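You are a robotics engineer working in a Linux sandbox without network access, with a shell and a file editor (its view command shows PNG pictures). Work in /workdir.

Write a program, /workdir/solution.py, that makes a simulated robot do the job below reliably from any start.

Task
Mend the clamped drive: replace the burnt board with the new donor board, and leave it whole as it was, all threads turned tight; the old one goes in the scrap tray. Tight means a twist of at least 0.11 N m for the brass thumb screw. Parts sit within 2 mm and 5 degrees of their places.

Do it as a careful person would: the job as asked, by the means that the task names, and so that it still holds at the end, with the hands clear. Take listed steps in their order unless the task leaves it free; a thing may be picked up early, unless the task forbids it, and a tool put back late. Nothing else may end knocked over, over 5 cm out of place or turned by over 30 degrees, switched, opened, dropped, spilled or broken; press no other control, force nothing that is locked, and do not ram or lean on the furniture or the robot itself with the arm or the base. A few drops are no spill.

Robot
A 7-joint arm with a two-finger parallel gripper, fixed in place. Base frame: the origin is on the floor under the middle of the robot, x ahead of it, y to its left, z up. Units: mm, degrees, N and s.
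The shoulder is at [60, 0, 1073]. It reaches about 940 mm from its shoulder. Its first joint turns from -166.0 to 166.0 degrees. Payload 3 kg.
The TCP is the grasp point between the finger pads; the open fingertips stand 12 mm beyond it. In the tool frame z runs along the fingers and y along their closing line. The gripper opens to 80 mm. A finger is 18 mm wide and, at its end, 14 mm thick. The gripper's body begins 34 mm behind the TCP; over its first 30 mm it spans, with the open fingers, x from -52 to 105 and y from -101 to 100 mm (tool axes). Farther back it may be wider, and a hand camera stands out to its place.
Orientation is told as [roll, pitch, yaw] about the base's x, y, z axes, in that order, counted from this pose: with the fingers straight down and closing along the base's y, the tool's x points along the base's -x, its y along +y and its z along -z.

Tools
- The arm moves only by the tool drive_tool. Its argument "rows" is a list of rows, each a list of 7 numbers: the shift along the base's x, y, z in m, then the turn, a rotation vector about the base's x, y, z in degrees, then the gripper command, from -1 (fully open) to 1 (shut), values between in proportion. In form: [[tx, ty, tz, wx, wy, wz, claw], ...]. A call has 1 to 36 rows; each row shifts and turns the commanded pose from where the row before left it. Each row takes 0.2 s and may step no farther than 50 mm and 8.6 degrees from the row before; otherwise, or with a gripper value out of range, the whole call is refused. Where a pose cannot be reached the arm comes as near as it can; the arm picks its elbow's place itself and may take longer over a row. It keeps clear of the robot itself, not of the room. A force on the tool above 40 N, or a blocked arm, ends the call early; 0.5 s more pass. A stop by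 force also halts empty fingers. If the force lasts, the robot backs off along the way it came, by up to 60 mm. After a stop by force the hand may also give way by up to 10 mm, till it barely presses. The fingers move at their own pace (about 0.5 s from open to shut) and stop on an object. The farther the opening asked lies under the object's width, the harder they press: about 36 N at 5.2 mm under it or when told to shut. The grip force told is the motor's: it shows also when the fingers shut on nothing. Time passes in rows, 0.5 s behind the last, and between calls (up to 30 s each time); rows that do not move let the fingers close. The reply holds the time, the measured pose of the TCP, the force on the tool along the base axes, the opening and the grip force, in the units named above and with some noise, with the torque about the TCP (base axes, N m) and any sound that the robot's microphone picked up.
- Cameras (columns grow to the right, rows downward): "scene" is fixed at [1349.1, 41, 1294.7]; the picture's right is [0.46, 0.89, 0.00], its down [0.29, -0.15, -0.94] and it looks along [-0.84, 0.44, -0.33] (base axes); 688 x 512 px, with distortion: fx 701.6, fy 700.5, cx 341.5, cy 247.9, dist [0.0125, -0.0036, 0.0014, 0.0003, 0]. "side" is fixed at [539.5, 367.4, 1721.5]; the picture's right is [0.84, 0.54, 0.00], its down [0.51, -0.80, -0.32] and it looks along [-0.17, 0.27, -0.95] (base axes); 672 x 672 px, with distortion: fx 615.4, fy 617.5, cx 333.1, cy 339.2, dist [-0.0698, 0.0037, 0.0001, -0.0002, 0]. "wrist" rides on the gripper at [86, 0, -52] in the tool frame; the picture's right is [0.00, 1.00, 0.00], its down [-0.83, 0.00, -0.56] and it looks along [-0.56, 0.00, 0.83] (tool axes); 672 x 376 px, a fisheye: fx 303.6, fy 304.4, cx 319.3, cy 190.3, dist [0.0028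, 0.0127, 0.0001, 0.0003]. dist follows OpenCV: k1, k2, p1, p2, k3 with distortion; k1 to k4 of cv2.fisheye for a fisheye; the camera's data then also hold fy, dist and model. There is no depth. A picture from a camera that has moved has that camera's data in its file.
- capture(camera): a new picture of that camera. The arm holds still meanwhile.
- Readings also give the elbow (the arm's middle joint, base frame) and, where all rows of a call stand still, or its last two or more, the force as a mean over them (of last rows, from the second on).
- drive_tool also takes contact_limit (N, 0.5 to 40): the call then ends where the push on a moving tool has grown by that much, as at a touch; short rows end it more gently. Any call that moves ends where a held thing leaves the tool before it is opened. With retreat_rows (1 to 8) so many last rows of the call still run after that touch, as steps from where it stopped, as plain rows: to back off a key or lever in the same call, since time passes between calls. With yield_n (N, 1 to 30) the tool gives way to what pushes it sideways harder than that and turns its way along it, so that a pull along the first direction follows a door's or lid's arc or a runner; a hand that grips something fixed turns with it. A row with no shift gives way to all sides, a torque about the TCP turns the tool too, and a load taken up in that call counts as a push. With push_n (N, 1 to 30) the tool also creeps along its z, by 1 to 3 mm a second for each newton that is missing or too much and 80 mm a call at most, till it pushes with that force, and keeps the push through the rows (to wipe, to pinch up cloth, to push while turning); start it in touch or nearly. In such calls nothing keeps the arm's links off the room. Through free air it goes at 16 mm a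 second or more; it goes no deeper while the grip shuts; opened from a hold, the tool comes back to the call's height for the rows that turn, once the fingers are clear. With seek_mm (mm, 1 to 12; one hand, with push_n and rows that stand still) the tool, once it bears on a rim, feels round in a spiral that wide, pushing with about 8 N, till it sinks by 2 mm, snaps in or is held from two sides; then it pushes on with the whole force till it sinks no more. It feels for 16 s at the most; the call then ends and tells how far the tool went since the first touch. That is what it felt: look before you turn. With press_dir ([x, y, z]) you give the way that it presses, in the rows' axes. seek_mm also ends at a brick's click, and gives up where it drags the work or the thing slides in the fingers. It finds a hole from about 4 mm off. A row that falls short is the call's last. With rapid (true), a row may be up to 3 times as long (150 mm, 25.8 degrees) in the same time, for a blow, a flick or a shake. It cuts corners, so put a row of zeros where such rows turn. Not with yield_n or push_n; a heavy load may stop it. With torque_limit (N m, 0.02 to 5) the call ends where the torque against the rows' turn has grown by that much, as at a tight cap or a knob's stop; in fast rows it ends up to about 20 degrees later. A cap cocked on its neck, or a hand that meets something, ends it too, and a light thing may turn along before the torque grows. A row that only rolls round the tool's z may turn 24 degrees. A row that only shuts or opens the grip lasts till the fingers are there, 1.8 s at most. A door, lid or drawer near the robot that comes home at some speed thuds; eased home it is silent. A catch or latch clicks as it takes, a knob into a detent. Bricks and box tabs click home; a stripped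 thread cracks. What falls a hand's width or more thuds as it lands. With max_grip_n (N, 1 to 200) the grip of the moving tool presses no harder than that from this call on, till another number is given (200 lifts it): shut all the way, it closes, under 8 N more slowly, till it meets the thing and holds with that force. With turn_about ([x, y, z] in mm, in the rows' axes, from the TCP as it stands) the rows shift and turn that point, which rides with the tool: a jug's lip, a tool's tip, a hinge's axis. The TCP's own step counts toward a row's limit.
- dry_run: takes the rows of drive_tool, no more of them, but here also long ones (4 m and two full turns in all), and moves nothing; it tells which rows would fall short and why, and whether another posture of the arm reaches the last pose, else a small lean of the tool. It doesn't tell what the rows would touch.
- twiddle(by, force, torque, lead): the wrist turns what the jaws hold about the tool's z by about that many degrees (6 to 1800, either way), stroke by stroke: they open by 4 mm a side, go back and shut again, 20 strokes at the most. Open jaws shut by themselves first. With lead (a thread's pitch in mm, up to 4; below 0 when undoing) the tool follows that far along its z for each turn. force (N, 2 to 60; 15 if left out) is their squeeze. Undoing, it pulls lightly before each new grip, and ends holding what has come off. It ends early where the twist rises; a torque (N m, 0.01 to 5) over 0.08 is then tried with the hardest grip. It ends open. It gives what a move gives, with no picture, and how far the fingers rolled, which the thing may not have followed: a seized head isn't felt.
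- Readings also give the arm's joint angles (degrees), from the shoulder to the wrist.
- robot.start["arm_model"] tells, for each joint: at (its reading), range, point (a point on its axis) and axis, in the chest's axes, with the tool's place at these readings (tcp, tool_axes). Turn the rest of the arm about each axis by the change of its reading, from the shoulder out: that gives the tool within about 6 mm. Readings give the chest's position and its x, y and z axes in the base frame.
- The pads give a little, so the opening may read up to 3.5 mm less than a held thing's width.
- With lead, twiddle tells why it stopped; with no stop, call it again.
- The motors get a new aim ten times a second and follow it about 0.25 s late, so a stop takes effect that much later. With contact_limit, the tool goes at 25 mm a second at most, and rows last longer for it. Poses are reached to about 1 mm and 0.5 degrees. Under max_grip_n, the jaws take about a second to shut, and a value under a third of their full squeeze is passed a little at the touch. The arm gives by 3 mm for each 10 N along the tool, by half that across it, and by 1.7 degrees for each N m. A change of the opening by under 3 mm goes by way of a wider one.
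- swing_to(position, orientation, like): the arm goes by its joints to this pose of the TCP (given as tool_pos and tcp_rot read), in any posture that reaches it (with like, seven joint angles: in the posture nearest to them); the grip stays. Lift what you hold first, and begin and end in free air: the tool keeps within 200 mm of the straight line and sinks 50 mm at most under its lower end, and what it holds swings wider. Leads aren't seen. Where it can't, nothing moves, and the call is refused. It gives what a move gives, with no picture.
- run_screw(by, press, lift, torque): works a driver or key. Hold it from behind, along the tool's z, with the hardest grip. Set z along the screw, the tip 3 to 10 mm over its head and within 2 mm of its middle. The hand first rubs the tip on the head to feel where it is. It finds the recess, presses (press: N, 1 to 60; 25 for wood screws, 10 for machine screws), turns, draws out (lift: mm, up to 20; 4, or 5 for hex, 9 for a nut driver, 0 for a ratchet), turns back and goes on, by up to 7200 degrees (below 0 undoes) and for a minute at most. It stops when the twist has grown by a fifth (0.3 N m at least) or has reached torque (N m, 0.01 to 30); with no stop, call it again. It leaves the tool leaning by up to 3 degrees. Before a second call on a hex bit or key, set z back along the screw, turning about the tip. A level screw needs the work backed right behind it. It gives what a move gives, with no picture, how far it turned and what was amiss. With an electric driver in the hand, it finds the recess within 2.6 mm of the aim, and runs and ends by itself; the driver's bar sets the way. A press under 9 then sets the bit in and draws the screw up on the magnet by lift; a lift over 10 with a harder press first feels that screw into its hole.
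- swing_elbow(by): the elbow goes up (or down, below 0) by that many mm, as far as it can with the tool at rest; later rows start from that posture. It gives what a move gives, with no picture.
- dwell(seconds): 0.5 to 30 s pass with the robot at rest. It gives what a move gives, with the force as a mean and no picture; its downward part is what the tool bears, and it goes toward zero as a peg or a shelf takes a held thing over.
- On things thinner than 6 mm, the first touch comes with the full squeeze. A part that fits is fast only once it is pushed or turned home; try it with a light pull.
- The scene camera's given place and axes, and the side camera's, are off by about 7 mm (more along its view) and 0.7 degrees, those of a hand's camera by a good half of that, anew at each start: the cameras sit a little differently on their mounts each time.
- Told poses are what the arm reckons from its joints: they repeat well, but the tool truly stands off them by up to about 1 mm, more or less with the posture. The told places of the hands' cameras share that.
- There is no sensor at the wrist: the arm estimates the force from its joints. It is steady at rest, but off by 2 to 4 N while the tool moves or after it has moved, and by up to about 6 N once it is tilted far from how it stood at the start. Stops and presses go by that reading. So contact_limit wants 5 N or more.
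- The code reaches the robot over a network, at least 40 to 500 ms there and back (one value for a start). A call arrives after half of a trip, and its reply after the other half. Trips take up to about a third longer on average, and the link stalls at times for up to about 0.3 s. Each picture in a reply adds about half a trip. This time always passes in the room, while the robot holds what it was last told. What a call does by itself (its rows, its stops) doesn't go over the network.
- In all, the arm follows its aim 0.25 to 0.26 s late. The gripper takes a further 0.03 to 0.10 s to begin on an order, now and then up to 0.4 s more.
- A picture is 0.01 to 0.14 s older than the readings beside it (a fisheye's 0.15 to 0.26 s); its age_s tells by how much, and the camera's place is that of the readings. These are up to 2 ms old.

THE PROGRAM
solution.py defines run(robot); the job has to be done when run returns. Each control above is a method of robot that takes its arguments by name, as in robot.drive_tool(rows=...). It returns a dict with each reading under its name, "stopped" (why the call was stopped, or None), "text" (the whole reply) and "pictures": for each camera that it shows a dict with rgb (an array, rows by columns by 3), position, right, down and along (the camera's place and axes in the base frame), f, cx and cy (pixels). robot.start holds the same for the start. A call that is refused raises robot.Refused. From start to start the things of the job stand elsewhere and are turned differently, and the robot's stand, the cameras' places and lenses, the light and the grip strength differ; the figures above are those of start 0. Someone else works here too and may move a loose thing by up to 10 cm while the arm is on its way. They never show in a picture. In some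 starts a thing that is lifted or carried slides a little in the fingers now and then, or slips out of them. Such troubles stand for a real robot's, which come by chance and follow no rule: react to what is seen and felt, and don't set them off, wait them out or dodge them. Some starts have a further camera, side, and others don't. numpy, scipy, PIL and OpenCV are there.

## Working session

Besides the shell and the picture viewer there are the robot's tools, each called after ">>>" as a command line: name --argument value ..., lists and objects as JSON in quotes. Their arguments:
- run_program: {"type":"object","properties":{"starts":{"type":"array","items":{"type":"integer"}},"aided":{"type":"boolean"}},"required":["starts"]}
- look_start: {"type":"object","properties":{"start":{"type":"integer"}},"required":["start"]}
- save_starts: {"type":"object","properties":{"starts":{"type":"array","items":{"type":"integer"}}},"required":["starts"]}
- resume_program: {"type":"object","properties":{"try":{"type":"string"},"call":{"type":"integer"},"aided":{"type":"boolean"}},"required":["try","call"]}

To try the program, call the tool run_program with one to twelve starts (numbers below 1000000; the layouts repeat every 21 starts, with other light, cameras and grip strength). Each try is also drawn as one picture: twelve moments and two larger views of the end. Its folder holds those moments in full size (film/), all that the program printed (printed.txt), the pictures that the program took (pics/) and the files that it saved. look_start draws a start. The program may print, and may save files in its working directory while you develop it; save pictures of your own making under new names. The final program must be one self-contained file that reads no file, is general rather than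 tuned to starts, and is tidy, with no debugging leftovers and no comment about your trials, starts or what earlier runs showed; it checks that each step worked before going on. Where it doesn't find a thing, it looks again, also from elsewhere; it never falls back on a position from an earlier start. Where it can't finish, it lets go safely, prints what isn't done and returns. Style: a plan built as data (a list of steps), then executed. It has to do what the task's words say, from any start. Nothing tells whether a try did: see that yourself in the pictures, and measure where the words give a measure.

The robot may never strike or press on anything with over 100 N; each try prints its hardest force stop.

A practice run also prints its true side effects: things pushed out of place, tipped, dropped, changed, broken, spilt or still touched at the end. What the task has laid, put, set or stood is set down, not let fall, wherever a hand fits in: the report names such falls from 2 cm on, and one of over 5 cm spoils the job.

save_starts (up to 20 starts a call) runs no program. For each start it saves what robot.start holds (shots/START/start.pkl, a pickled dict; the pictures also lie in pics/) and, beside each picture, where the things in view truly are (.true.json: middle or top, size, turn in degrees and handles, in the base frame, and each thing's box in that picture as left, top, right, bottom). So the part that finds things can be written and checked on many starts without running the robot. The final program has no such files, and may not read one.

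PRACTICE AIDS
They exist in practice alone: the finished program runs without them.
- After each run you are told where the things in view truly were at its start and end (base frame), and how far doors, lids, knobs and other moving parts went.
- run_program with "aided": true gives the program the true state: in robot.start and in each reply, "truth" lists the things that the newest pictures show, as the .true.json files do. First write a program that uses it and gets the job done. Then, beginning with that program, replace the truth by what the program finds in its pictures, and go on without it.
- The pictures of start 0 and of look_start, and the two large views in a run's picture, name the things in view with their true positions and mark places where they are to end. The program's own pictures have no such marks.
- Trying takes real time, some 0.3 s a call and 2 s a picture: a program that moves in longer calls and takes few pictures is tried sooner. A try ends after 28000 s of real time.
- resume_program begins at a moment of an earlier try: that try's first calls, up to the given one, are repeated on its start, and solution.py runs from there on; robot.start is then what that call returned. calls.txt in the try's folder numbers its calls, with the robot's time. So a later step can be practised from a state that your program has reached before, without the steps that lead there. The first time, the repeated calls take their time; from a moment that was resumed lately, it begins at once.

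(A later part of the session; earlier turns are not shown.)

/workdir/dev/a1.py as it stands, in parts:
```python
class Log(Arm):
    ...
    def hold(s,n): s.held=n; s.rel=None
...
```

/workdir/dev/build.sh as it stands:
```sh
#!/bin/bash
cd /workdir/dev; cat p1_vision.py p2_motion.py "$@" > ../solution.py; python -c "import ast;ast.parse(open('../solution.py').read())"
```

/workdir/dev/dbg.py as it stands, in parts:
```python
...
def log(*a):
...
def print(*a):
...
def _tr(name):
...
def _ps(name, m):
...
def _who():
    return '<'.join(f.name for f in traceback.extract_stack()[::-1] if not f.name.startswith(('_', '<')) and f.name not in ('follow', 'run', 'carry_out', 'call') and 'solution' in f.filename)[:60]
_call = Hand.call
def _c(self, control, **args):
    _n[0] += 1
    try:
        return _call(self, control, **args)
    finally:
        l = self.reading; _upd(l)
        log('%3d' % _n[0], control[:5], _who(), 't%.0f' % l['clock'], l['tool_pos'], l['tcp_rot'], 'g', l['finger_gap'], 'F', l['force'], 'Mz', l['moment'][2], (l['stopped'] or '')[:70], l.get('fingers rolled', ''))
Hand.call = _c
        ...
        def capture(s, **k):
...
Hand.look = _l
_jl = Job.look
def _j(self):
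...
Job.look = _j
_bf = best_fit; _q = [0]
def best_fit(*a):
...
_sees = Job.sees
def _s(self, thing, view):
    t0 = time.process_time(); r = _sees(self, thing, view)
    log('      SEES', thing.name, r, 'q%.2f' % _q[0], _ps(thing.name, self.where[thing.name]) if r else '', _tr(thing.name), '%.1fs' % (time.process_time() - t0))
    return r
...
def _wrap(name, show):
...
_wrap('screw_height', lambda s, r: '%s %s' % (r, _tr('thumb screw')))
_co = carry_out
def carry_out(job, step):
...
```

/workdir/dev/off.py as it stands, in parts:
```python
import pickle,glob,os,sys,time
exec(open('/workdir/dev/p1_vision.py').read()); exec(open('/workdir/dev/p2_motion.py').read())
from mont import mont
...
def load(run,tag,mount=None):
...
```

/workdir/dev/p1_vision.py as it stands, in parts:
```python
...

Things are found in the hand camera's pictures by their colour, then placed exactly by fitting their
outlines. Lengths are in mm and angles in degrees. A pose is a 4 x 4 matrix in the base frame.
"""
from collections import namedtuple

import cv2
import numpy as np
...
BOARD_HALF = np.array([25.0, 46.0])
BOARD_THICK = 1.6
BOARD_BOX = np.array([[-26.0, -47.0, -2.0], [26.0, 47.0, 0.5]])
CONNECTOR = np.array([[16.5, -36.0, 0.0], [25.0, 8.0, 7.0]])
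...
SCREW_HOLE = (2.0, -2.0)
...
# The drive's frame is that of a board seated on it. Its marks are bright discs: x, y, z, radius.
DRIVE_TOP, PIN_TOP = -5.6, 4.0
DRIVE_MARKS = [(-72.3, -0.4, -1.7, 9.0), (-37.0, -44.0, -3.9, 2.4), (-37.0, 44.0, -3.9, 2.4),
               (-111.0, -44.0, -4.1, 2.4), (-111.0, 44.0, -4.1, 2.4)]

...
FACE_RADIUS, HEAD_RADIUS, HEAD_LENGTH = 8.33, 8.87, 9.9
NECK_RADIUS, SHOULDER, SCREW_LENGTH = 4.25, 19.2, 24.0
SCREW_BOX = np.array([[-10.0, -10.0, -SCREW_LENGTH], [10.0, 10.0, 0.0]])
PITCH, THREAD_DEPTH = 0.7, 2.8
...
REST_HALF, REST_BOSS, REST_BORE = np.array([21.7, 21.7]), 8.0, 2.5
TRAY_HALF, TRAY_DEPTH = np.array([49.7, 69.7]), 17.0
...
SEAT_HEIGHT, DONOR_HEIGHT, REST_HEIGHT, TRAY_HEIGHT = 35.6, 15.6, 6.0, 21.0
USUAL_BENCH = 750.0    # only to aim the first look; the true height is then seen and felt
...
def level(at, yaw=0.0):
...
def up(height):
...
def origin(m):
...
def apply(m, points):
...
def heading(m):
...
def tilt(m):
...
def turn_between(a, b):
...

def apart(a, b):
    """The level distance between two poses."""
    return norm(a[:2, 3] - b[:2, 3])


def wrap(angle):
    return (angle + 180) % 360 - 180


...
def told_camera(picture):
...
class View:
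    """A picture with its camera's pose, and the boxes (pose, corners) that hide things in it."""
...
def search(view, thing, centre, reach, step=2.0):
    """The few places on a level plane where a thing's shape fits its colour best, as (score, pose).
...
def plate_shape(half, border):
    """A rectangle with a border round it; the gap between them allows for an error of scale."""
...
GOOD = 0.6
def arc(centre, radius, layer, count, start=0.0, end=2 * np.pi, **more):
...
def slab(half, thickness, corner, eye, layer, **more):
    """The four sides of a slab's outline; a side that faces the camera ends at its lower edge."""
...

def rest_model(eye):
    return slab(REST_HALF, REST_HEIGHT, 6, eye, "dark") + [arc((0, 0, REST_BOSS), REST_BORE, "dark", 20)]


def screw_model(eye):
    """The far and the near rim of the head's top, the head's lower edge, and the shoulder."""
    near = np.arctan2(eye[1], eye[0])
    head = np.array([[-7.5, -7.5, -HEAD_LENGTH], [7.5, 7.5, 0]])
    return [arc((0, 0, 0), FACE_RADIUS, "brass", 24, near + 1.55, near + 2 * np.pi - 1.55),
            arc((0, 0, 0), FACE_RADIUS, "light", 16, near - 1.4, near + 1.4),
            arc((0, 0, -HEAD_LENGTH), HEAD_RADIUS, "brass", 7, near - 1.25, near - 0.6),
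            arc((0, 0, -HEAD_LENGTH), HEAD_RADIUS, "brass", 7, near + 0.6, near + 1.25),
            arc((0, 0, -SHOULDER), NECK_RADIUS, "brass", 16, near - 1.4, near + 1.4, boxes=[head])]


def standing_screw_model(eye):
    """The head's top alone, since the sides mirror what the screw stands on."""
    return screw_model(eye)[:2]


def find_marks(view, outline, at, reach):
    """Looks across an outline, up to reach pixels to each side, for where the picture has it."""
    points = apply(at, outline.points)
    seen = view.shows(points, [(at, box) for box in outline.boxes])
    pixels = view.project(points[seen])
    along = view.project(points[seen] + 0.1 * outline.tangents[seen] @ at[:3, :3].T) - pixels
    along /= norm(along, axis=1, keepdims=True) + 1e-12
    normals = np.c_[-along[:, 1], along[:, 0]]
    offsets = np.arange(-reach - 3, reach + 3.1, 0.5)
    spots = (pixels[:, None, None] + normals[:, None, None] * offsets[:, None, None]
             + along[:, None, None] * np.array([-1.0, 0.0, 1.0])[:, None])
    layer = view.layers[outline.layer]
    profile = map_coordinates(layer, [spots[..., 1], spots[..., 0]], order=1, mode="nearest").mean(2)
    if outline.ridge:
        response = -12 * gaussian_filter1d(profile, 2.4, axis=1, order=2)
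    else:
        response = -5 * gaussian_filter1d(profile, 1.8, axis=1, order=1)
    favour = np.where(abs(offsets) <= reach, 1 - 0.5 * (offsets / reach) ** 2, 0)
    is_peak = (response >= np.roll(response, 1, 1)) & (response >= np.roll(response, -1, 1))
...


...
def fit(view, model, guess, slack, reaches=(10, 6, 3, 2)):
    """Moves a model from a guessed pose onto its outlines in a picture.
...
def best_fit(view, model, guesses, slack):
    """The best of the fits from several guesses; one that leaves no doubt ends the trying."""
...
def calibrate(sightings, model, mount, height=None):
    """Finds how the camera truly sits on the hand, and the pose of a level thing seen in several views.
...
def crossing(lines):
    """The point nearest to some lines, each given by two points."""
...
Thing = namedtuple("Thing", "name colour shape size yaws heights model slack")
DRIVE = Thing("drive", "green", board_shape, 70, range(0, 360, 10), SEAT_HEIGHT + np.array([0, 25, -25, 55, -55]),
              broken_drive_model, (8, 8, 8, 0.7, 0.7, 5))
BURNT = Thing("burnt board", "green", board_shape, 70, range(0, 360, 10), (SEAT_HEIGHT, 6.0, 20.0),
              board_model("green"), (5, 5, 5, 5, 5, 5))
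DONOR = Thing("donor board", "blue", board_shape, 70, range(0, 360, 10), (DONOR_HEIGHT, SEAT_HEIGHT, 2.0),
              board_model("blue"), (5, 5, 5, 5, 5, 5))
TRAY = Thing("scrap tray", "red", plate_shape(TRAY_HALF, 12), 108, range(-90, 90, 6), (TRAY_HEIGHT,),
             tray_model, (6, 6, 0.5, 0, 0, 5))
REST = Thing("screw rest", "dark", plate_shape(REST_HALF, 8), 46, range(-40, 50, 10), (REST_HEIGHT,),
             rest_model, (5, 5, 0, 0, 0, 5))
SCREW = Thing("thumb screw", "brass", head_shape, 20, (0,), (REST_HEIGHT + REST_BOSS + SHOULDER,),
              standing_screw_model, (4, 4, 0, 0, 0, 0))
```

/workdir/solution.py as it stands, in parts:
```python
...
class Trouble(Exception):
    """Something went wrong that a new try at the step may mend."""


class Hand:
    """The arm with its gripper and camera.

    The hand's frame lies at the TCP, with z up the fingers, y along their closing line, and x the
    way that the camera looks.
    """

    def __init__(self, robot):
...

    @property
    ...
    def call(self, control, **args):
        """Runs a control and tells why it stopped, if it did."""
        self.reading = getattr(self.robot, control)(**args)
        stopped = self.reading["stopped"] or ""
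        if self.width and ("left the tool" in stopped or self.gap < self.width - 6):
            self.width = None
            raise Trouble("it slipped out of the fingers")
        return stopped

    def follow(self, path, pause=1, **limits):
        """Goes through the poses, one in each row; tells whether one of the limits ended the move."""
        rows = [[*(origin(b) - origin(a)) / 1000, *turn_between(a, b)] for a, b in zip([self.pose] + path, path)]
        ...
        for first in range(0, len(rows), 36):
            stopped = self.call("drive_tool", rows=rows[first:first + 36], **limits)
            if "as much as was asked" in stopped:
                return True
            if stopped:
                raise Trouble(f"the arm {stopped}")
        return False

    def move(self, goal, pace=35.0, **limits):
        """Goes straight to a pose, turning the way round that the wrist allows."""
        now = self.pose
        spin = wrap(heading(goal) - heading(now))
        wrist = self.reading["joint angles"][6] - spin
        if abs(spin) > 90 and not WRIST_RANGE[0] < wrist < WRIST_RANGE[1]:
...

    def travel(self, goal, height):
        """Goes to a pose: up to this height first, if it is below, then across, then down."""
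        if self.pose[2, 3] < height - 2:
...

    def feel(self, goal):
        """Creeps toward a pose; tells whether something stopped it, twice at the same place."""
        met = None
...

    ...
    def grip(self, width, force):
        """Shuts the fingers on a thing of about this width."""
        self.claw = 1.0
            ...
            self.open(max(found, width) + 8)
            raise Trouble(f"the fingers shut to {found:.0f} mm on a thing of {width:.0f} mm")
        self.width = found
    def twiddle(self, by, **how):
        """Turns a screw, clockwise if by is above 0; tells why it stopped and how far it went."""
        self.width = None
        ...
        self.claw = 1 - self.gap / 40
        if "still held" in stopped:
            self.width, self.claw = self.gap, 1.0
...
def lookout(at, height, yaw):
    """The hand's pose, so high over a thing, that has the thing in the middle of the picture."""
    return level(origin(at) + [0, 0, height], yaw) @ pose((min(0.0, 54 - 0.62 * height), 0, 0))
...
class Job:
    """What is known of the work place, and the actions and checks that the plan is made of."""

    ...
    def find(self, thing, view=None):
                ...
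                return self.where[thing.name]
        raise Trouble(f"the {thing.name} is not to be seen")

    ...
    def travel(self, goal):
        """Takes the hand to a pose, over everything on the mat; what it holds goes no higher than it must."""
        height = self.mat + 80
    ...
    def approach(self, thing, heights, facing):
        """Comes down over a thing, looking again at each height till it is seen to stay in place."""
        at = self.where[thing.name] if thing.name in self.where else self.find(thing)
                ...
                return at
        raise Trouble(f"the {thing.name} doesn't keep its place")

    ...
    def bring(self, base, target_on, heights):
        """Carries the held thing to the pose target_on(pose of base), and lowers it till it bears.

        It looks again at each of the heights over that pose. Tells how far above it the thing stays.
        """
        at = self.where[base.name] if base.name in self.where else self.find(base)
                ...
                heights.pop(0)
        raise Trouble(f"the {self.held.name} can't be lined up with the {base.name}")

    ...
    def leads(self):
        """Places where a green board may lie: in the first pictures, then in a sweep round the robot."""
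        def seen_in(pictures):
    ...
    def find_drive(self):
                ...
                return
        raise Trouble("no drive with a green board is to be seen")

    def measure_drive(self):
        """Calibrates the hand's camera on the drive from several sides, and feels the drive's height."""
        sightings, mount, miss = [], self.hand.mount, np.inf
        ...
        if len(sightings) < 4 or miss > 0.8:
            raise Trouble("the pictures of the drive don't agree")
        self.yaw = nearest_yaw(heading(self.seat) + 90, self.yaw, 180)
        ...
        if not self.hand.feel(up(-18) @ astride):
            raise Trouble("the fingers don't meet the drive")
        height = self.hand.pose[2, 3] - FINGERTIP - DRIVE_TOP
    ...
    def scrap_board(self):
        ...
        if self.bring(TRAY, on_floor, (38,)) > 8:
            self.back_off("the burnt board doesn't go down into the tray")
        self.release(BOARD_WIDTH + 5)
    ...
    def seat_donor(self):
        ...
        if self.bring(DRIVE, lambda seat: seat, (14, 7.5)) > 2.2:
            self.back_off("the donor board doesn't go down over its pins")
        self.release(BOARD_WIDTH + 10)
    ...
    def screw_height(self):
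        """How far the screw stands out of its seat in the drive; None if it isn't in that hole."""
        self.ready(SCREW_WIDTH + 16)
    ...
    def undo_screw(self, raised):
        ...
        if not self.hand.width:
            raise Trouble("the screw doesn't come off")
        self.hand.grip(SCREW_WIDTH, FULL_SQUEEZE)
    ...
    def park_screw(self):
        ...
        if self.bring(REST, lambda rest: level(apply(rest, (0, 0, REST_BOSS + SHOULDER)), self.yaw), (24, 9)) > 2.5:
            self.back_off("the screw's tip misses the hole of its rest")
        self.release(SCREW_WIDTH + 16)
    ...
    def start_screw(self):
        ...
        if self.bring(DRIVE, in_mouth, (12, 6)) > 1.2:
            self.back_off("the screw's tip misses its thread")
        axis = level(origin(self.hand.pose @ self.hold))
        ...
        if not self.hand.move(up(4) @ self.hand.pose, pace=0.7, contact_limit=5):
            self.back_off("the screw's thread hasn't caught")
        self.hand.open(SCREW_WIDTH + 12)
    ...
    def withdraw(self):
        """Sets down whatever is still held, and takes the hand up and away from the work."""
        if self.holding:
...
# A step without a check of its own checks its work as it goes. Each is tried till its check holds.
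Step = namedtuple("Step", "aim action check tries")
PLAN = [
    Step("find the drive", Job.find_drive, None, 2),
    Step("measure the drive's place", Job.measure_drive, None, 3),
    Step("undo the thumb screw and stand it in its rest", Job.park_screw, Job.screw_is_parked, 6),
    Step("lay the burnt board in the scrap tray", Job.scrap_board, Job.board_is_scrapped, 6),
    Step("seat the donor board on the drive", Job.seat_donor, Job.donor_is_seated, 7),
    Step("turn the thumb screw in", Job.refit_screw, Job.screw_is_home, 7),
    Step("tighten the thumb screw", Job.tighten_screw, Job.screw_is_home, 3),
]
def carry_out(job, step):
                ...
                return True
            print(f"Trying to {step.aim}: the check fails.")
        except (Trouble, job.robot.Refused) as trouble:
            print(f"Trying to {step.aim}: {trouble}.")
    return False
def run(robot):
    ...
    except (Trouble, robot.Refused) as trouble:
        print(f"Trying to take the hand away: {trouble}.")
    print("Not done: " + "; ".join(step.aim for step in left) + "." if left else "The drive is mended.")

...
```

View /workdir/pics/m.png

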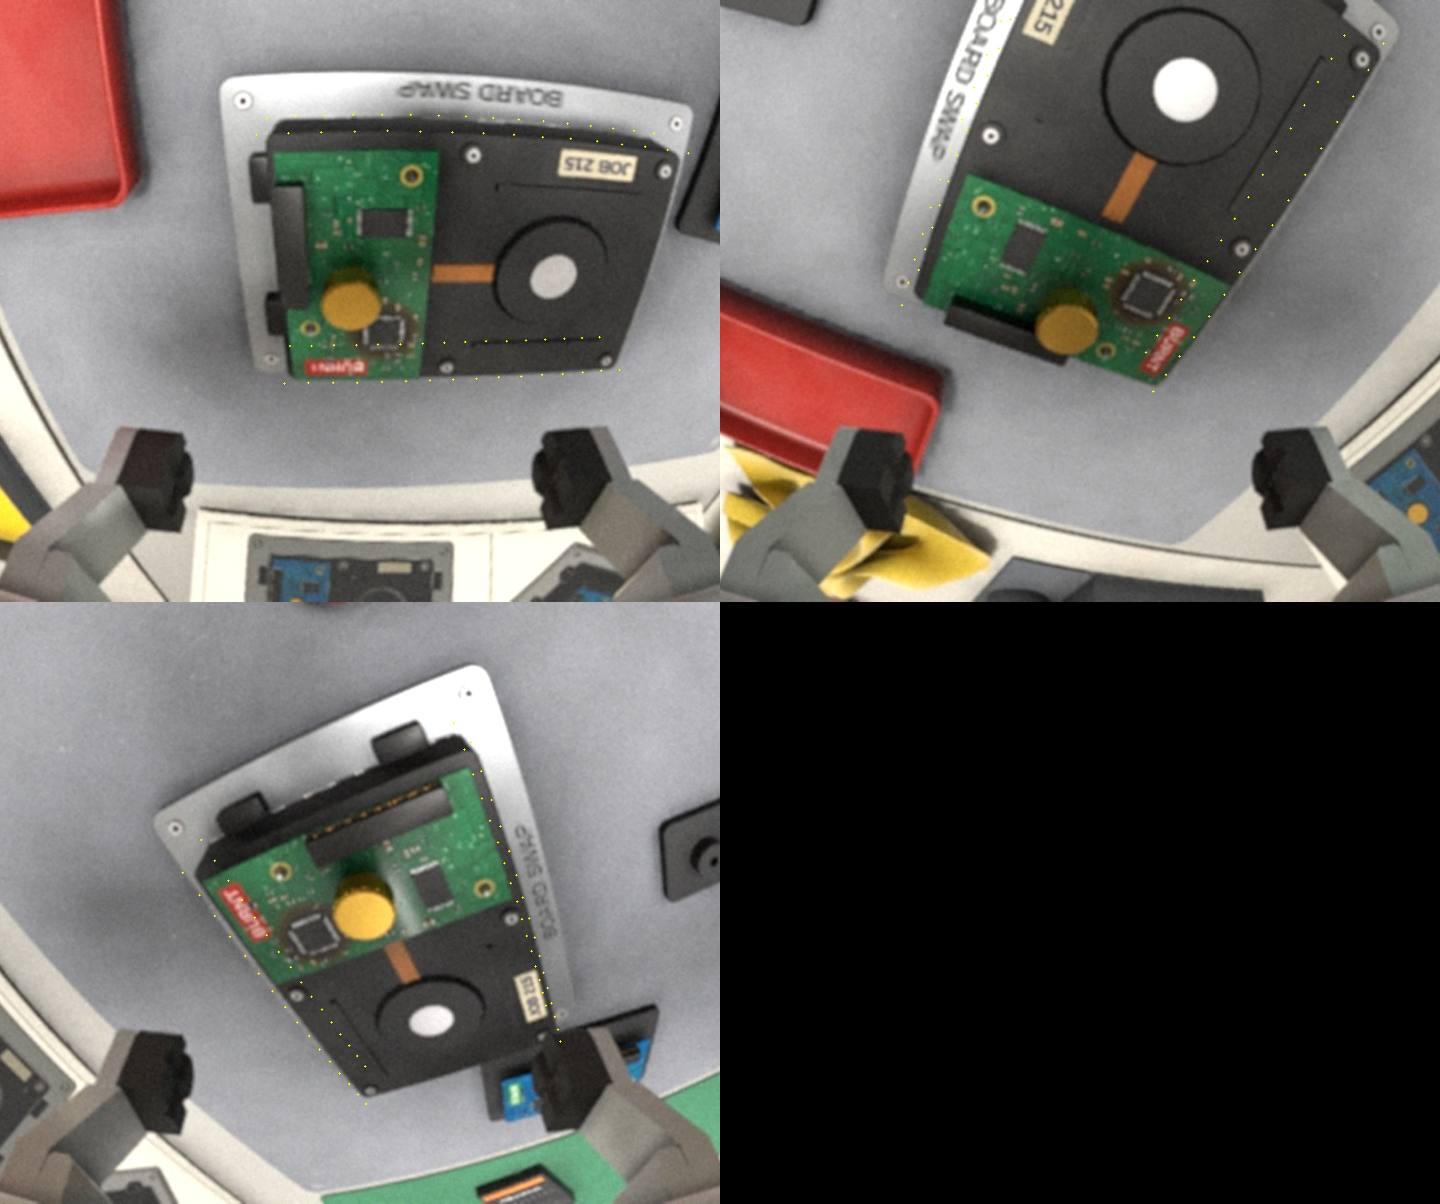

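```bash
cd /workdir/dev; python - <<'E'
s=open('p1_vision.py').read()
old=s[s.index('def standing_screw_model'):s.index('def find_marks')]
new='''def standing_screw_model(eye):
    """The far rim of the head's top alone, since the sides mirror what the screw stands on."""
    first = np.arctan2(eye[1], eye[0]) + np.pi / 2
    return [arc((0, 0, 0), FACE_RADIUS, "brass", 10, start, start + np.pi / 3)
            for start in first + np.arange(3) * np.pi / 3]


'''
s=s.replace(old,new)
old=s[s.index('def rest_model'):s.index('def screw_model')]
new='''def rest_model(filled):
    """The sides of the rest's plate, and its bore unless the screw may stand in it."""
    boxes = [SCREW_BOX + [0, 0, REST_BOSS + SHOULDER]] * filled
    bore = [arc((0, 0, REST_BOSS), REST_BORE, "dark", 20)] * (not filled)
    return lambda eye: slab(REST_HALF, REST_HEIGHT, 6, eye, "dark", boxes=boxes) + bore


'''
s=s.replace(old,new)
old=s[s.index('REST = Thing('):]
new='''REST = Thing("screw rest", "dark", plate_shape(REST_HALF, 8), 46, range(-40, 50, 10), (REST_HEIGHT,),
             rest_model(filled=False), (5, 5, 0, 0, 0, 5))
FILLED_REST = REST._replace(model=rest_model(filled=True))
SCREW = Thing("thumb screw", "brass", head_shape, 20, (0,), (15.0,), screw_model, (3, 1, 3, 1, 6, 0))


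'''
s=s.replace(old,new)
s=s.replace("DRIVE_TOP, PIN_TOP = -5.6, 4.0\n","DRIVE_TOP, PIN_TOP = -5.6, 4.0\nDRIVE_MIDDLE, DRIVE_HALF_WIDTH = -48.0, 50.8    # along x; along y\n")
s=s.replace("NECK_RADIUS, SHOULDER, SCREW_LENGTH = 4.25, 19.2, 24.0","NECK_RADIUS, SHOULDER, TIP_RADIUS, SCREW_LENGTH = 4.25, 19.2, 1.8, 24.0")
s=s.replace('''def apart(a, b):''','''def between(a, b, part):
    """The pose that part of the way from one to another."""
    m = pose(turn=part * turn_between(a, b)) @ a
    m[:3, 3] = origin(a) + part * (origin(b) - origin(a))
    return m


def apart(a, b):''')
s=s.replace('''def wrap(angle):''','''def bearing(way):
    return np.degrees(np.arctan2(way[1], way[0]))


def wrap(angle):''')
open('p1_vision.py','w').write(s)
E
cat > p2_motion.py <<'E'
# ---------------------------------------------------------------- the hand

FINGERTIP = 12.2        # how far the fingertips reach beyond the TCP
WRIST_RANGE = (-195, 105)


class Trouble(Exception):
    """Something went wrong that a new try at the step may mend."""


class Hand:
    """The arm with its gripper and camera.

    The hand's frame lies at the TCP, with z up the fingers, y along their closing line, and x the
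    way that the camera looks.
    """

    def __init__(self, robot):
        self.robot, self.reading = robot, robot.start
        self.mount = inv(self.pose) @ told_camera(robot.start["pictures"]["wrist"])    # the camera's pose on it
        self.aim = self.pose      # the pose that the next rows count from
        self.claw = -1.0
        self.width = None         # of what the fingers are shut on

    @property
    def pose(self):
        turn = Rotation.from_euler("xyz", self.reading["tcp_rot"], degrees=True)
        return pose(self.reading["tool_pos"], turn.as_rotvec(degrees=True))

    @property
    def gap(self):
        return self.reading["finger_gap"]

    def call(self, control, **args):
        """Runs a control and tells why it stopped, if it did."""
        self.reading = getattr(self.robot, control)(**args)
        self.aim = self.pose
        stopped = self.reading["stopped"] or ""
        if self.width and ("left the tool" in stopped or self.gap < self.width / 2):
            self.open(self.width + 10)
            raise Trouble("it slipped out of the fingers")
        return stopped

    def follow(self, path, pause=1, **limits):
        """Goes through the poses, one in each row; tells whether one of the limits ended the move."""
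        path = [self.aim] + path
        steps = [[*(origin(b) - origin(a)) / 1000, *turn_between(a, b)] for a, b in zip(path, path[1:])]
        rows = [[*map(float, step), float(self.claw)] for step in steps + [[0] * 6] * pause]
        for first in range(0, len(rows), 36):
            stopped = self.call("drive_tool", rows=rows[first:first + 36], **limits)
            if "as much as was asked" in stopped:
                return True
            if stopped:
                raise Trouble(f"the arm {stopped}")
        if norm(origin(path[-1]) - origin(self.pose)) < 1.5:
            self.aim = between(path[-1], self.pose, 0.35)    # only a part of a small miss lasts
        return False

    def move(self, goal, pace=35.0, **limits):
        """Goes straight to a pose, turning the way round that the wrist allows."""
        spin = wrap(heading(goal) - heading(self.aim))
        if abs(spin) > 90 and not WRIST_RANGE[0] < self.reading["joint angles"][6] - spin < WRIST_RANGE[1]:
            spin -= 360 * np.sign(spin)
        unspun = goal.copy()
        unspun[:3, :3] = (level((0, 0, 0), -spin) @ goal)[:3, :3]
        shift, lean = norm(origin(goal) - origin(self.aim)), norm(turn_between(self.aim, unspun))
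        count = int(max(shift / pace, (abs(spin) + lean) / min(8.0, pace))) + 1
        path = [between(self.aim, unspun, number / count) for number in range(1, count + 1)]
        return self.follow([spun(at, origin(at), spin * number / count) for number, at in enumerate(path, 1)], **limits)

    def rise(self, height, **how):
        return self.move(up(height) @ self.aim, **how)

    def travel(self, goal, height):
        """Goes to a pose: up to this height first, if it is below, then across, then down."""
        if self.aim[2, 3] < height - 2:
            self.rise(height - self.aim[2, 3])
        if goal[2, 3] < height - 2:
            self.move(up(height - goal[2, 3]) @ goal)
        self.move(goal)

    def feel(self, goal):
        """Creeps toward a pose; tells whether something stopped it, twice at the same place."""
        met = None
        for _ in range(6):
            if not self.move(goal, pace=2.0, contact_limit=6):
                return False
            if met is not None and norm(origin(self.pose) - met) < 0.8:
                break
            met = origin(self.pose)
        return True

    def open(self, gap):
        self.width, self.claw = None, np.clip(1 - gap / 40, -1, 1)
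        self.follow([], pause=3)

    def grip(self, width, force):
        """Shuts the fingers on a thing of about this width."""
        self.claw = 1.0
        self.follow([], pause=7, max_grip_n=force)
        found = self.gap
        if not width - 4 < found < width + 2:
            self.open(max(found, width) + 8)
            raise Trouble(f"the fingers shut to {found:.0f} mm on a thing of {width:.0f} mm")
        self.width = found

    def twiddle(self, by, **how):
        """Turns a screw, clockwise if by is above 0; tells why it stopped and how far it went."""
        self.width = None
        stopped = self.call("twiddle", by=by, lead=float(np.sign(by)) * PITCH, **how)
        self.claw = 1 - self.gap / 40
        if "still held" in stopped:
            self.width, self.claw = self.gap, 1.0
        return stopped, self.reading.get("fingers rolled", 0.0)

    def look(self):
        blocks = []
        for side in (-1, 1):
            for inner, outer, half, low, high in ((0.3, 15, 10, -12.5, 12), (6, 34, 12, 9, 50)):
                near, far = sorted([side * (self.gap / 2 + inner), side * (self.gap / 2 + outer)])
                blocks.append((self.pose, np.array([[-half, near, low], [half, far, high]])))
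        return View(self.robot.capture(camera="wrist")["pictures"]["wrist"], self.pose @ self.mount, blocks)


# ---------------------------------------------------------------- the job

# A board is held by its connector, as near to its middle as may be; the screw by its head.
CONNECTOR_WIDTH = CONNECTOR[1, 0] - CONNECTOR[0, 0]
BOARD_GRASP = (CONNECTOR[:, 0].mean(), -5.0, FINGERTIP + 0.6)
SCREW_WIDTH, SCREW_BITE = 2 * HEAD_RADIUS, 10.2
LIGHT_SQUEEZE, FIRM_SQUEEZE, FULL_SQUEEZE = 14, 30, 200    # N
TIGHT = 0.11            # N m
OVERVIEW = 240.0        # how high the hand stands over a thing to see all round it

# How a held thing may have slid and swung between the pads.
SLIDES = [pose((x, 0, z), (0, swing, 0))
          for swing in (0, -9, 9, -20, 20) for z in (0, -3.5) for x in (0, -3.5, 3.5, -7, 7)]


def lookout(at, height, yaw):
    """The hand's pose, so high over a thing, that has the thing in the middle of the picture."""
    return level(origin(at) + [0, 0, height], yaw) @ pose((min(0.0, 54 - 0.62 * height), 0, 0))


def nearest_yaw(yaw, wanted, period):
    return yaw + period * round((wanted - yaw) / period)


class Job:
    """What is known of the work place, and the actions and checks that the plan is made of."""

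    def __init__(self, robot):
        self.robot, self.hand = robot, Hand(robot)
        self.view = None          # the newest picture
        self.where = {}           # each thing's pose when it was last seen, by name
        self.mat = USUAL_BENCH
        self.yaw = 0.0            # the hand's heading for work at the drive
        self.held = None          # the loose thing last gripped
        self.hold = None          # its pose in the hand's frame
        self.hold_seen = False    # whether the newest picture shows that pose

    @property
    def seat(self):
        return self.where[DRIVE.name]

    @property
    def holding(self):
        return self.held if self.hand.width else None

    def screw_in_drive(self, seat, raised=0.0):
        return level(apply(seat, (*SCREW_HOLE, SHOULDER + raised)), self.yaw)

    def screw_in_rest(self, rest):
        return level(apply(rest, (0, 0, REST_BOSS + SHOULDER)), self.yaw)

    # ------------------------------------------------------------ seeing

    def look_from(self, spot):
        """Takes a picture from a pose of the hand. It also tells anew how the held thing sits in the fingers."""
        self.travel(spot)
        self.view = self.hand.look()
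        if self.holding:
            slack, box = (SCREW.slack, SCREW_BOX) if self.held is SCREW else ((3, 3, 3, 4, 2, 2), BOARD_BOX)
            guesses = (self.hand.pose @ slide @ self.hold for slide in SLIDES)
            found = best_fit(self.view, self.held.model, guesses, slack)
            self.hold_seen = found.quality > GOOD
            if self.hold_seen:
                self.hold = inv(self.hand.pose) @ found.pose
            self.view.blocks.append((self.hand.pose @ self.hold, box))

    def overviews(self):
        """Poses of the hand from which it sees all of the mat between them."""
        return [lookout(level(origin(self.seat), self.yaw) @ pose((ahead, aside, 0)), OVERVIEW, self.yaw + turn)
                for ahead, aside, turn in ((0, 50, 0), (-100, 0, 0), (-50, 200, 0), (-50, -120, 0), (0, 50, 50))]

    def guesses(self, thing):
        """Where a thing may be: wherever the newest picture has its colour and shape."""
        x, y, _ = apply(self.hand.pose, (50, 0, 0))
        for height in thing.heights:
            for _, guess in search(self.view, thing, (x, y, self.mat + height), 330):
                yield guess
                if thing.shape is board_shape:
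                    yield guess @ level((0, 0, 0), 180)

    def sees(self, thing):
        last = [self.where[thing.name]] if thing.name in self.where else []
        found = best_fit(self.view, thing.model, chain(last, self.guesses(thing)), thing.slack)
        if found.quality > GOOD:
            self.where[thing.name] = found.pose
        return found.quality > GOOD

    def find(self, thing):
        """Finds a thing in the newest picture, else from above its last place, else from all round."""
        last = self.where.get(thing.name)
        spots = [] if last is None else [lookout(last, 70, self.yaw), lookout(last, 140, self.yaw)]
        spots += self.overviews()
        while not self.sees(thing):
            if not spots:
                raise Trouble(f"the {thing.name} is not to be seen")
            self.look_from(spots.pop(0))
        return self.where[thing.name]

    def last_place(self, thing):
        return self.where[thing.name] if thing.name in self.where else self.find(thing)

    def mark_drive(self):
        """The drive's pose as the newest picture tells it, so that the arm's own errors cancel."""
        found = fit(self.view, drive_model, self.seat, (1, 1, 0, 0, 0, 0.1), (4, 2))
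        return found.pose if found.quality > GOOD - 0.2 else self.seat

    # ------------------------------------------------------------ moving

    def travel(self, goal):
        """Takes the hand to a pose, over everything on the mat; what it holds goes no higher than it must."""
        height = self.mat + 80
        if self.holding:
            box = SCREW_BOX * [0.2, 0.2, 1] if self.holding is SCREW else BOARD_BOX
            corners = np.array(np.meshgrid(*box.T)).reshape(3, -1).T
            lowest = min(apply(at @ self.hold, corners)[:, 2].min() - at[2, 3] for at in (goal, self.hand.pose))
            height = self.seat[2, 3] + PIN_TOP + 4.5 - min(lowest, -FINGERTIP)
        if apart(goal, self.hand.pose) < 6 and abs(wrap(heading(goal) - heading(self.hand.pose))) < 10:
            self.hand.move(goal)
        else:
            self.hand.travel(goal, height)

    def ready(self, gap=None):
        """Frees the hand, lifts it clear of everything and opens it."""
        if self.hand.width:
            self.hand.open(self.hand.gap + 8)
        if self.hand.pose[2, 3] < self.mat + 73:
            self.hand.rise(self.mat + 80 - self.hand.pose[2, 3])
        if gap is not None and abs(self.hand.gap - gap) > 1:
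            self.hand.open(gap)

    def approach(self, thing, heights, facing):
        """Comes down over a thing, looking again at each height till it is seen to stay in place."""
        at, heights = self.last_place(thing), list(heights)
        for _ in range(8):
            self.look_from(lookout(at, heights[0], facing(at)))
            before, at = at, self.find(thing)
            if norm(origin(at) - origin(before)) < 4 and self.hand.pose[2, 3] < at[2, 3] + heights[0] + 10:
                heights.pop(0)
            if not heights:
                return at
        raise Trouble(f"the {thing.name} doesn't keep its place")

    def take(self, thing, at, grasp, width, squeeze):
        """Feels its way down to a grasp on a thing at some pose, grips it and lifts it a little."""
        self.hand.move(grasp @ up(16))
        if self.hand.feel(grasp) and (inv(grasp) @ self.hand.pose)[2, 3] > 3:
            self.back_off(f"the fingers can't get down at the {thing.name}")
        self.hand.grip(width, squeeze)
        self.held, self.hold = thing, inv(self.hand.pose) @ at
        self.hand.rise(8, pace=2.5)

    def bring(self, base, target_on, heights):
        """Carries the held thing to the pose target_on(pose of base), and lowers it till it bears.

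        It looks again at each of the heights over that pose. Tells how far above it the thing stays.
        """
        target, heights = target_on(self.last_place(base)), list(heights)
        for _ in range(8):
            self.look_from(up(heights[0]) @ target @ inv(self.hold))
            target = target_on(self.mark_drive() if base is DRIVE else self.find(base))
            if self.hold_seen and norm(origin(up(heights[0]) @ target) - origin(self.hand.pose @ self.hold)) < 2.5:
                if len(heights) == 1:
                    self.hand.move(up(heights[0] - 1) @ target @ inv(self.hold), pace=2)
                    self.hand.feel(up(-4) @ target @ inv(self.hold))
                    return (self.hand.pose @ self.hold)[2, 3] - target[2, 3]
                heights.pop(0)
        self.set_down()
        raise Trouble(f"the {self.held.name} can't be lined up with the {base.name}")

    def back_off(self, trouble):
        self.hand.rise(8, pace=4)
        raise Trouble(trouble)

    def release(self):
        self.where[self.held.name] = self.hand.pose @ self.hold
        self.hand.open(self.hand.gap + 10)
        self.hand.move(self.hand.aim @ up(25), pace=8)

    def set_down(self):
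        """Lowers the held thing onto whatever is under it, and lets go."""
        self.hand.feel(up(self.mat - self.hand.pose[2, 3]) @ self.hand.pose)
        self.release()

    # ------------------------------------------------------------ finding the drive

    def leads(self):
        """Places where a green board may lie: in the first pictures, then in a sweep round the robot."""
        def seen_in(pictures):
            found = [hit for picture in pictures.values()
                     for hit in search(View(picture), DRIVE, (0, 0, self.mat + SEAT_HEIGHT), 950, step=4)]
            return [at for _, at in sorted(found, key=lambda hit: -hit[0]) if 300 < norm(at[:2, 3]) < 980][:3]

        yield from seen_in(self.robot.start["pictures"])
        x, y, z = self.robot.start["tool_pos"]
        for turn in (0, -35, -70, 35):
            self.hand.move(level((0, 0, z), bearing((x, y)) + turn) @ pose((np.hypot(x, y), 0, 0)))
            yield from seen_in(self.robot.capture(camera="wrist")["pictures"])

    def find_drive(self):
        for lead in self.leads():
            self.look_from(lookout(lead, OVERVIEW, bearing(origin(lead))))
            if self.sees(DRIVE):
                self.mat = self.seat[2, 3] - SEAT_HEIGHT
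                self.yaw = nearest_yaw(heading(self.seat) + 90, bearing(origin(lead)) + 20, 180)
                return
        raise Trouble("no drive with a green board is to be seen")

    def measure_drive(self):
        """Calibrates the hand's camera on the drive from several sides, and feels the drive's height."""
        sightings, mount, miss = [], self.hand.mount, np.inf
        for height, turn in ((OVERVIEW, 0), (80, -65), (80, 65), (90, 0), (45, 0)):
            self.look_from(lookout(self.seat, height, self.yaw + turn))
            if self.sees(DRIVE):
                sightings.append((self.hand.pose, self.view, self.seat))
                self.hand.mount, self.where[DRIVE.name], miss = calibrate(sightings, DRIVE.model, mount)
                self.mat = self.seat[2, 3] - SEAT_HEIGHT
        if len(sightings) < 4 or miss > 0.8:
            raise Trouble("the pictures of the drive don't agree")
        self.yaw = nearest_yaw(heading(self.seat) + 90, self.yaw, 180)
        astride = level(origin(self.seat), self.yaw) @ up(FINGERTIP + DRIVE_TOP)
        self.hand.open(2 * BOARD_HALF[0] + 12)
        self.hand.move(up(20) @ astride)
        if not self.hand.feel(up(-18) @ astride):
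            raise Trouble("the fingers don't meet the drive")
        height = self.hand.pose[2, 3] - FINGERTIP - DRIVE_TOP
        self.hand.rise(40)
        self.hand.mount, self.where[DRIVE.name], _ = calibrate(sightings, DRIVE.model, mount, height)
        self.mat, self.where[BURNT.name] = height - SEAT_HEIGHT, self.seat
        spot, self.view, _ = sightings[0]
        self.view.camera = spot @ self.hand.mount
        for thing in (REST, TRAY, DONOR):
            self.sees(thing)

    # ------------------------------------------------------------ the boards

    def across(self, board):
        """The hand's heading that shuts the fingers across a board's connector."""
        return nearest_yaw(heading(board) + 90, self.yaw, 180)

    def take_board(self, board):
        self.ready(CONNECTOR_WIDTH + 9)
        at = self.approach(board, (90, 50), self.across)
        self.take(board, at, at @ level(BOARD_GRASP, self.across(at) - heading(at)), CONNECTOR_WIDTH, FIRM_SQUEEZE)

    def scrap_board(self):
        def on_floor(tray):
            """A little off the middle, to leave room for the outer finger."""
            yaw = nearest_yaw(heading(tray), self.yaw + heading(self.hold), 180)
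            return level(origin(tray), yaw) @ pose((-7, 0, BOARD_THICK - TRAY_DEPTH))

        if not self.holding:
            self.take_board(BURNT)
        if self.bring(TRAY, on_floor, (38,)) > 8:
            self.back_off("the burnt board doesn't go down into the tray")
        self.release()

    def board_is_scrapped(self):
        self.look_from(lookout(self.where[BURNT.name], 90, self.yaw))
        board, tray = self.find(BURNT), self.find(TRAY)
        corners = apply(inv(tray) @ board, [(x, y, 0) for x in BOARD_BOX[:, 0] for y in BOARD_BOX[:, 1]])
        return np.all(abs(corners[:, :2]) < TRAY_HALF + 1) and corners[:, 2].mean() < -4

    def seat_donor(self):
        if not self.holding:
            self.take_board(DONOR)
        if self.bring(DRIVE, lambda seat: seat, (14, 7.5)) > 2.2:
            self.back_off("the donor board doesn't go down over its pins")
        self.release()

    def donor_is_seated(self):
        self.look_from(lookout(self.seat, 55, self.yaw))
        off = inv(self.mark_drive()) @ self.find(DONOR)
        return norm(origin(off)) < 1.4 and abs(heading(off)) < 2 and tilt(off) < 1.5

    # ------------------------------------------------------------ where the screw is

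    def screw_height(self):
        """How far the screw stands out of its seat in the drive; None if it isn't in that hole."""
        self.ready(SCREW_WIDTH + 16)
        self.look_from(lookout(self.screw_in_drive(self.seat), 22, self.yaw))
        home = self.screw_in_drive(self.mark_drive())
        found = fit(self.view, standing_screw_model, up(1.5) @ home, (0.1, 0.3, 3, 0, 0, 0))
        raised = found.pose[2, 3] - home[2, 3]
        return raised if found.quality > GOOD and -2 < raised < THREAD_DEPTH + 1.5 else None

    def parked_screw(self):
        """The screw's pose if it stands in its rest, else None."""
        self.ready(SCREW_WIDTH + 16)
        home = self.screw_in_rest(self.approach(FILLED_REST, (50,), lambda _: self.yaw))
        found = fit(self.view, standing_screw_model, home, (2, 2, 0, 0, 0, 0))
        return found.pose if found.quality > GOOD and apart(found.pose, home) < 3 else None

    def fallen_screw(self):
        """Looks at each brass spot on the mat from three sides, till one is the screw; tells its pose."""
        for spot in self.overviews():
            self.look_from(spot)
            eye = origin(self.view.camera)
            for lead in [origin(at) for at in self.guesses(SCREW) if apart(at, self.seat) < 350]:
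                views, lines = [], [(eye, lead)]
                for turn in (-55, 0, 55):
                    self.look_from(level(lead, self.yaw + turn) @ pose((40, 0, 75)))
                    for _, at in search(self.view, SCREW, lead, 40, step=1.0)[:1]:
                        views.append(self.view)
                        lines.append((origin(self.view.camera), origin(at)))
                        lead = crossing(lines).clip((-np.inf, -np.inf, self.mat + 5), (np.inf, np.inf, self.mat + 50))
                if len(views) > 1:
                    found = fit_fallen_screw(views, lead)
                    if found.quality > GOOD:
                        return found.pose
        raise Trouble("the thumb screw is not to be seen")

    # ------------------------------------------------------------ picking the screw up

    def take_screw(self):
        """Picks the loose screw up, from its rest or from where it has fallen, so that it hangs upright."""
        at = self.parked_screw()
        if at is not None:
            self.take(SCREW, at, at @ up(FINGERTIP - SCREW_BITE), SCREW_WIDTH, FULL_SQUEEZE)
            return
        at = self.fallen_screw()
        if tilt(at) > 130:
            self.topple_screw(at)
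            at = self.fallen_screw()
        head = apply(at, (0, 0, -HEAD_LENGTH / 2))
        yaw = nearest_yaw(bearing(at[:3, 2]), bearing(head) + 45, 180)
        grasp = level(head, yaw) @ up(FINGERTIP - SCREW_BITE + HEAD_LENGTH / 2)
        self.hand.open(SCREW_WIDTH + 7)
        self.travel(up(60) @ grasp)
        self.take(SCREW, at, grasp, SCREW_WIDTH, FULL_SQUEEZE)
        self.right_screw()

    def topple_screw(self, at):
        """Pushes the upturned screw over by its tip, along the drive and toward its middle."""
        onward = np.sign(DRIVE_MIDDLE - (inv(self.seat) @ at)[0, 3]) * self.seat[:3, 0]
        yaw = nearest_yaw(bearing(onward), bearing(origin(at)) + 45, 180)
        start, end = (level(origin(at) + onward * way + [0, 0, FINGERTIP + SCREW_LENGTH - dip], yaw)
                      for way, dip in ((-17, 5), (11, 1.5)))
        self.ready(0)
        self.travel(up(30) @ start)
        if not self.hand.feel(start):
            self.hand.move(end, pace=2, contact_limit=8)
        self.ready(SCREW_WIDTH + 16)

    def right_screw(self):
        """Swings the held screw upright between the pads, by leaning its tip on the drive's side."""
        lean = np.arctan2(-self.hold[0, 2], self.hold[2, 2])    # above 0 where the tip points ahead
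        pivot = apply(self.hold, (0, 0, -HEAD_LENGTH / 2))
        arm, side = SCREW_LENGTH - HEAD_LENGTH / 2, np.sign(lean)
        top = level(apply(self.seat, (DRIVE_MIDDLE, 0, DRIVE_TOP)), self.yaw)

        def hand_at(angle, clearance=0.0):
            out = DRIVE_HALF_WIDTH + clearance + TIP_RADIUS * np.cos(angle) + arm * np.sin(angle)
            return top @ pose(np.array([-side * out, 0, arm * np.cos(angle) - 3 - 3 * angle]) - pivot)

        self.travel(hand_at(abs(lean), clearance=5))
        self.hand.grip(SCREW_WIDTH, LIGHT_SQUEEZE)
        self.hand.follow([hand_at(angle) for angle in np.linspace(abs(lean), 0, 32)], contact_limit=20)
        self.hand.move(hand_at(0, clearance=4), pace=2)
        self.hand.grip(SCREW_WIDTH, FULL_SQUEEZE)
        self.hold = pose(pivot) @ up(HEAD_LENGTH / 2)

    # ------------------------------------------------------------ turning the screw

    def twiddle(self, raised, by, calls, **how):
        """Turns the screw in the drive, centring the hand anew for each call; tells why it stopped, if it did."""
        for _ in range(calls):
            grasp = self.screw_in_drive(self.seat, raised + FINGERTIP - SCREW_BITE)
            self.hand.move(level(origin(grasp), heading(self.hand.pose)), pace=5)
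            stopped, rolled = self.hand.twiddle(by, **how)
            if stopped:
                return stopped
            raised = np.clip(raised - PITCH * rolled / 360, 0, THREAD_DEPTH)
        return ""

    def undo_screw(self, raised):
        self.twiddle(raised, -720, 5, force=40)
        if not self.hand.width:
            raise Trouble("the screw doesn't come off")
        self.held, self.hold = SCREW, up(SCREW_BITE - FINGERTIP)
        self.hand.grip(SCREW_WIDTH, FULL_SQUEEZE)

    def park_screw(self):
        if not self.holding:
            raised = self.screw_height()
            if raised is None:
                self.take_screw()
            else:
                self.undo_screw(raised)
        if self.bring(REST, self.screw_in_rest, (24, 9)) > 2.5:
            self.back_off("the screw's tip misses the hole of its rest")
        self.release()

    def screw_is_parked(self):
        return self.parked_screw() is not None

    def start_screw(self):
        """Sets the held screw into its thread, gives it a first part turn and tries it with a light pull."""
        if self.bring(DRIVE, lambda seat: self.screw_in_drive(seat, THREAD_DEPTH), (12, 6)) > 1.2:
            self.back_off("the screw's tip misses its thread")
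        start, self.held = self.hand.pose, None
        self.hand.follow([up(-0.8) @ spun(start, origin(start @ self.hold), -turn) for turn in range(0, 121, 6)])
        before = self.hand.pose[2, 3]
        self.hand.rise(4, pace=0.7, contact_limit=5)
        if self.hand.pose[2, 3] > before + 2:
            self.held = SCREW
            self.back_off("the screw's thread hasn't caught")
        self.hand.open(SCREW_WIDTH + 12)

    def refit_screw(self):
        raised = None if self.holding else self.screw_height()
        if raised is None:
            if not self.holding:
                self.take_screw()
            self.start_screw()
            raised = THREAD_DEPTH
        if "torque asked for" not in self.twiddle(raised, 720, 4, force=20, torque=1.2 * TIGHT):
            raise Trouble("the screw doesn't come up tight")

    def tighten_screw(self):
        """A few more strokes with the hardest grip, since the twist is only roughly felt."""
        self.twiddle(0.0, 240, 1, force=60, torque=1.7 * TIGHT)

    def screw_is_home(self):
        raised = self.screw_height()
        return raised is not None and raised < 0.8

    # ------------------------------------------------------------ ending

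    def withdraw(self):
        """Sets down whatever is still held, and takes the hand up and away from the work."""
        if self.holding:
            self.set_down()
        if DRIVE.name in self.where:
            self.ready()
            self.travel(lookout(self.seat, OVERVIEW, self.yaw))


# ---------------------------------------------------------------- the plan

# A step without a check of its own checks its work as it goes. Each is tried till its check holds.
Step = namedtuple("Step", "aim action check tries")
PLAN = [
    Step("find the drive", Job.find_drive, None, 2),
    Step("measure the drive's place", Job.measure_drive, None, 3),
    Step("undo the thumb screw and stand it in its rest", Job.park_screw, Job.screw_is_parked, 7),
    Step("lay the burnt board in the scrap tray", Job.scrap_board, Job.board_is_scrapped, 6),
    Step("seat the donor board on the drive", Job.seat_donor, Job.donor_is_seated, 7),
    Step("turn the thumb screw in", Job.refit_screw, Job.screw_is_home, 8),
    Step("tighten the thumb screw", Job.tighten_screw, Job.screw_is_home, 3),
]


def carry_out(job, step):
    for _ in range(step.tries):
        try:
            step.action(job)
            if step.check is None or step.check(job):
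                return True
            print(f"Trying to {step.aim}: the check fails.")
        except (Trouble, job.robot.Refused) as trouble:
            print(f"Trying to {step.aim}: {trouble}.")
    return False


def run(robot):
    job = Job(robot)
    left = list(PLAN)
    while left and carry_out(job, left[0]):
        left.pop(0)
    try:
        job.withdraw()
    except (Trouble, robot.Refused) as trouble:
        print(f"Trying to take the hand away: {trouble}.")
    print("Not done: " + "; ".join(step.aim for step in left) + "." if left else "The drive is mended.")
E
python - <<'E'
s=open('/workdir/dev/p1_vision.py').read()
s=s.replace("from collections import namedtuple\n","from collections import namedtuple\nfrom itertools import chain\n")
s=s.replace('''def apart(a, b):''','''def spun(m, point, angle):
    """A pose turned about the upright line through a point."""
    return level(point, angle) @ pose(-point) @ m


def apart(a, b):''')
open('/workdir/dev/p1_vision.py','w').write(s)
s=open('/workdir/dev/dbg.py').read()
old=s[s.index('_jl = Job.look'):s.index('_bf = best_fit')]
new='''_jl = Job.look_from
def _j(self, spot):
    _jl(self, spot)
    if self.holding: log('      HOLD', self.held.name, self.hold_seen, 'q%.2f' % _q[0], origin(self.hold), Rotation.from_matrix(self.hold[:3, :3]).as_euler('ZYX', degrees=True), 'at', _ps(self.held.name, self.hand.pose @ self.hold), _tr(self.held.name))
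Job.look_from = _j
'''
s=s.replace(old,new)
s=s.replace("def _s(self, thing, view):","def _s(self, thing):").replace("_sees(self, thing, view)","_sees(self, thing)")
s=s.replace("_co = carry_out","""_wrap('parked_screw', lambda s, r: '%s %s' % (r if r is None else _ps('thumb screw', r), _tr('thumb screw')))
_ff = fit_fallen_screw
def fit_fallen_screw(views, centre):
    r = _ff(views, centre); log('      FALLEN', len(views), centre, 'q%.2f' % r.quality, _ps('thumb screw', r.pose), 'axis %.0f' % bearing(r.pose[:3, 2]), _tr('thumb screw')); return r
_co = carry_out""")
s=s.replace("('follow', 'run', 'carry_out', 'call')","('follow', 'run', 'carry_out', 'call', 'move', 'travel')")
open('/workdir/dev/dbg.py','w').write(s)
E
./build.sh dbg.py; python -m pyflakes ../solution.py 2>&1 | head; cat ../runs/015_start0/calls.txt | head -3; grep -h "twidd" ../runs/015_*/log.txt | sed 's/.*Mz [-0-9.]* //; s/[-0-9.]*$//' | sort | uniq -c
```

```text
python3.13: No module named pyflakes
1 3.0 s drive_tool
2 3.3 s capture
3 5.3 s drive_tool
     92  
     12 it has come off its thread and is still held 
     10 the twist at the wrist rose to the torque asked for 
```

```bash
cd /workdir; python - <<'E'
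import pickle
print([ (tuple(round(v) for v in pickle.load(open(f'shots/{i}/start.pkl','rb'))['tool_pos'])) for i in range(20)])
E
```

```text
[(298, 392, 1038), (409, 363, 1063), (-1, 413, 1013), (-66, 460, 1037), (403, 271, 1090), (206, 377, 1020), (134, 352, 1064), (-123, 544, 1029), (-42, 401, 1025), (219, 480, 1103), (-9, 412, 1005), (64, 440, 1051), (343, 405, 1002), (14, 389, 1002), (265, 480, 1024), (425, 53, 1051), (108, 429, 1058), (129, 435, 1069), (385, 406, 1006), (416, 251, 1071)]
```

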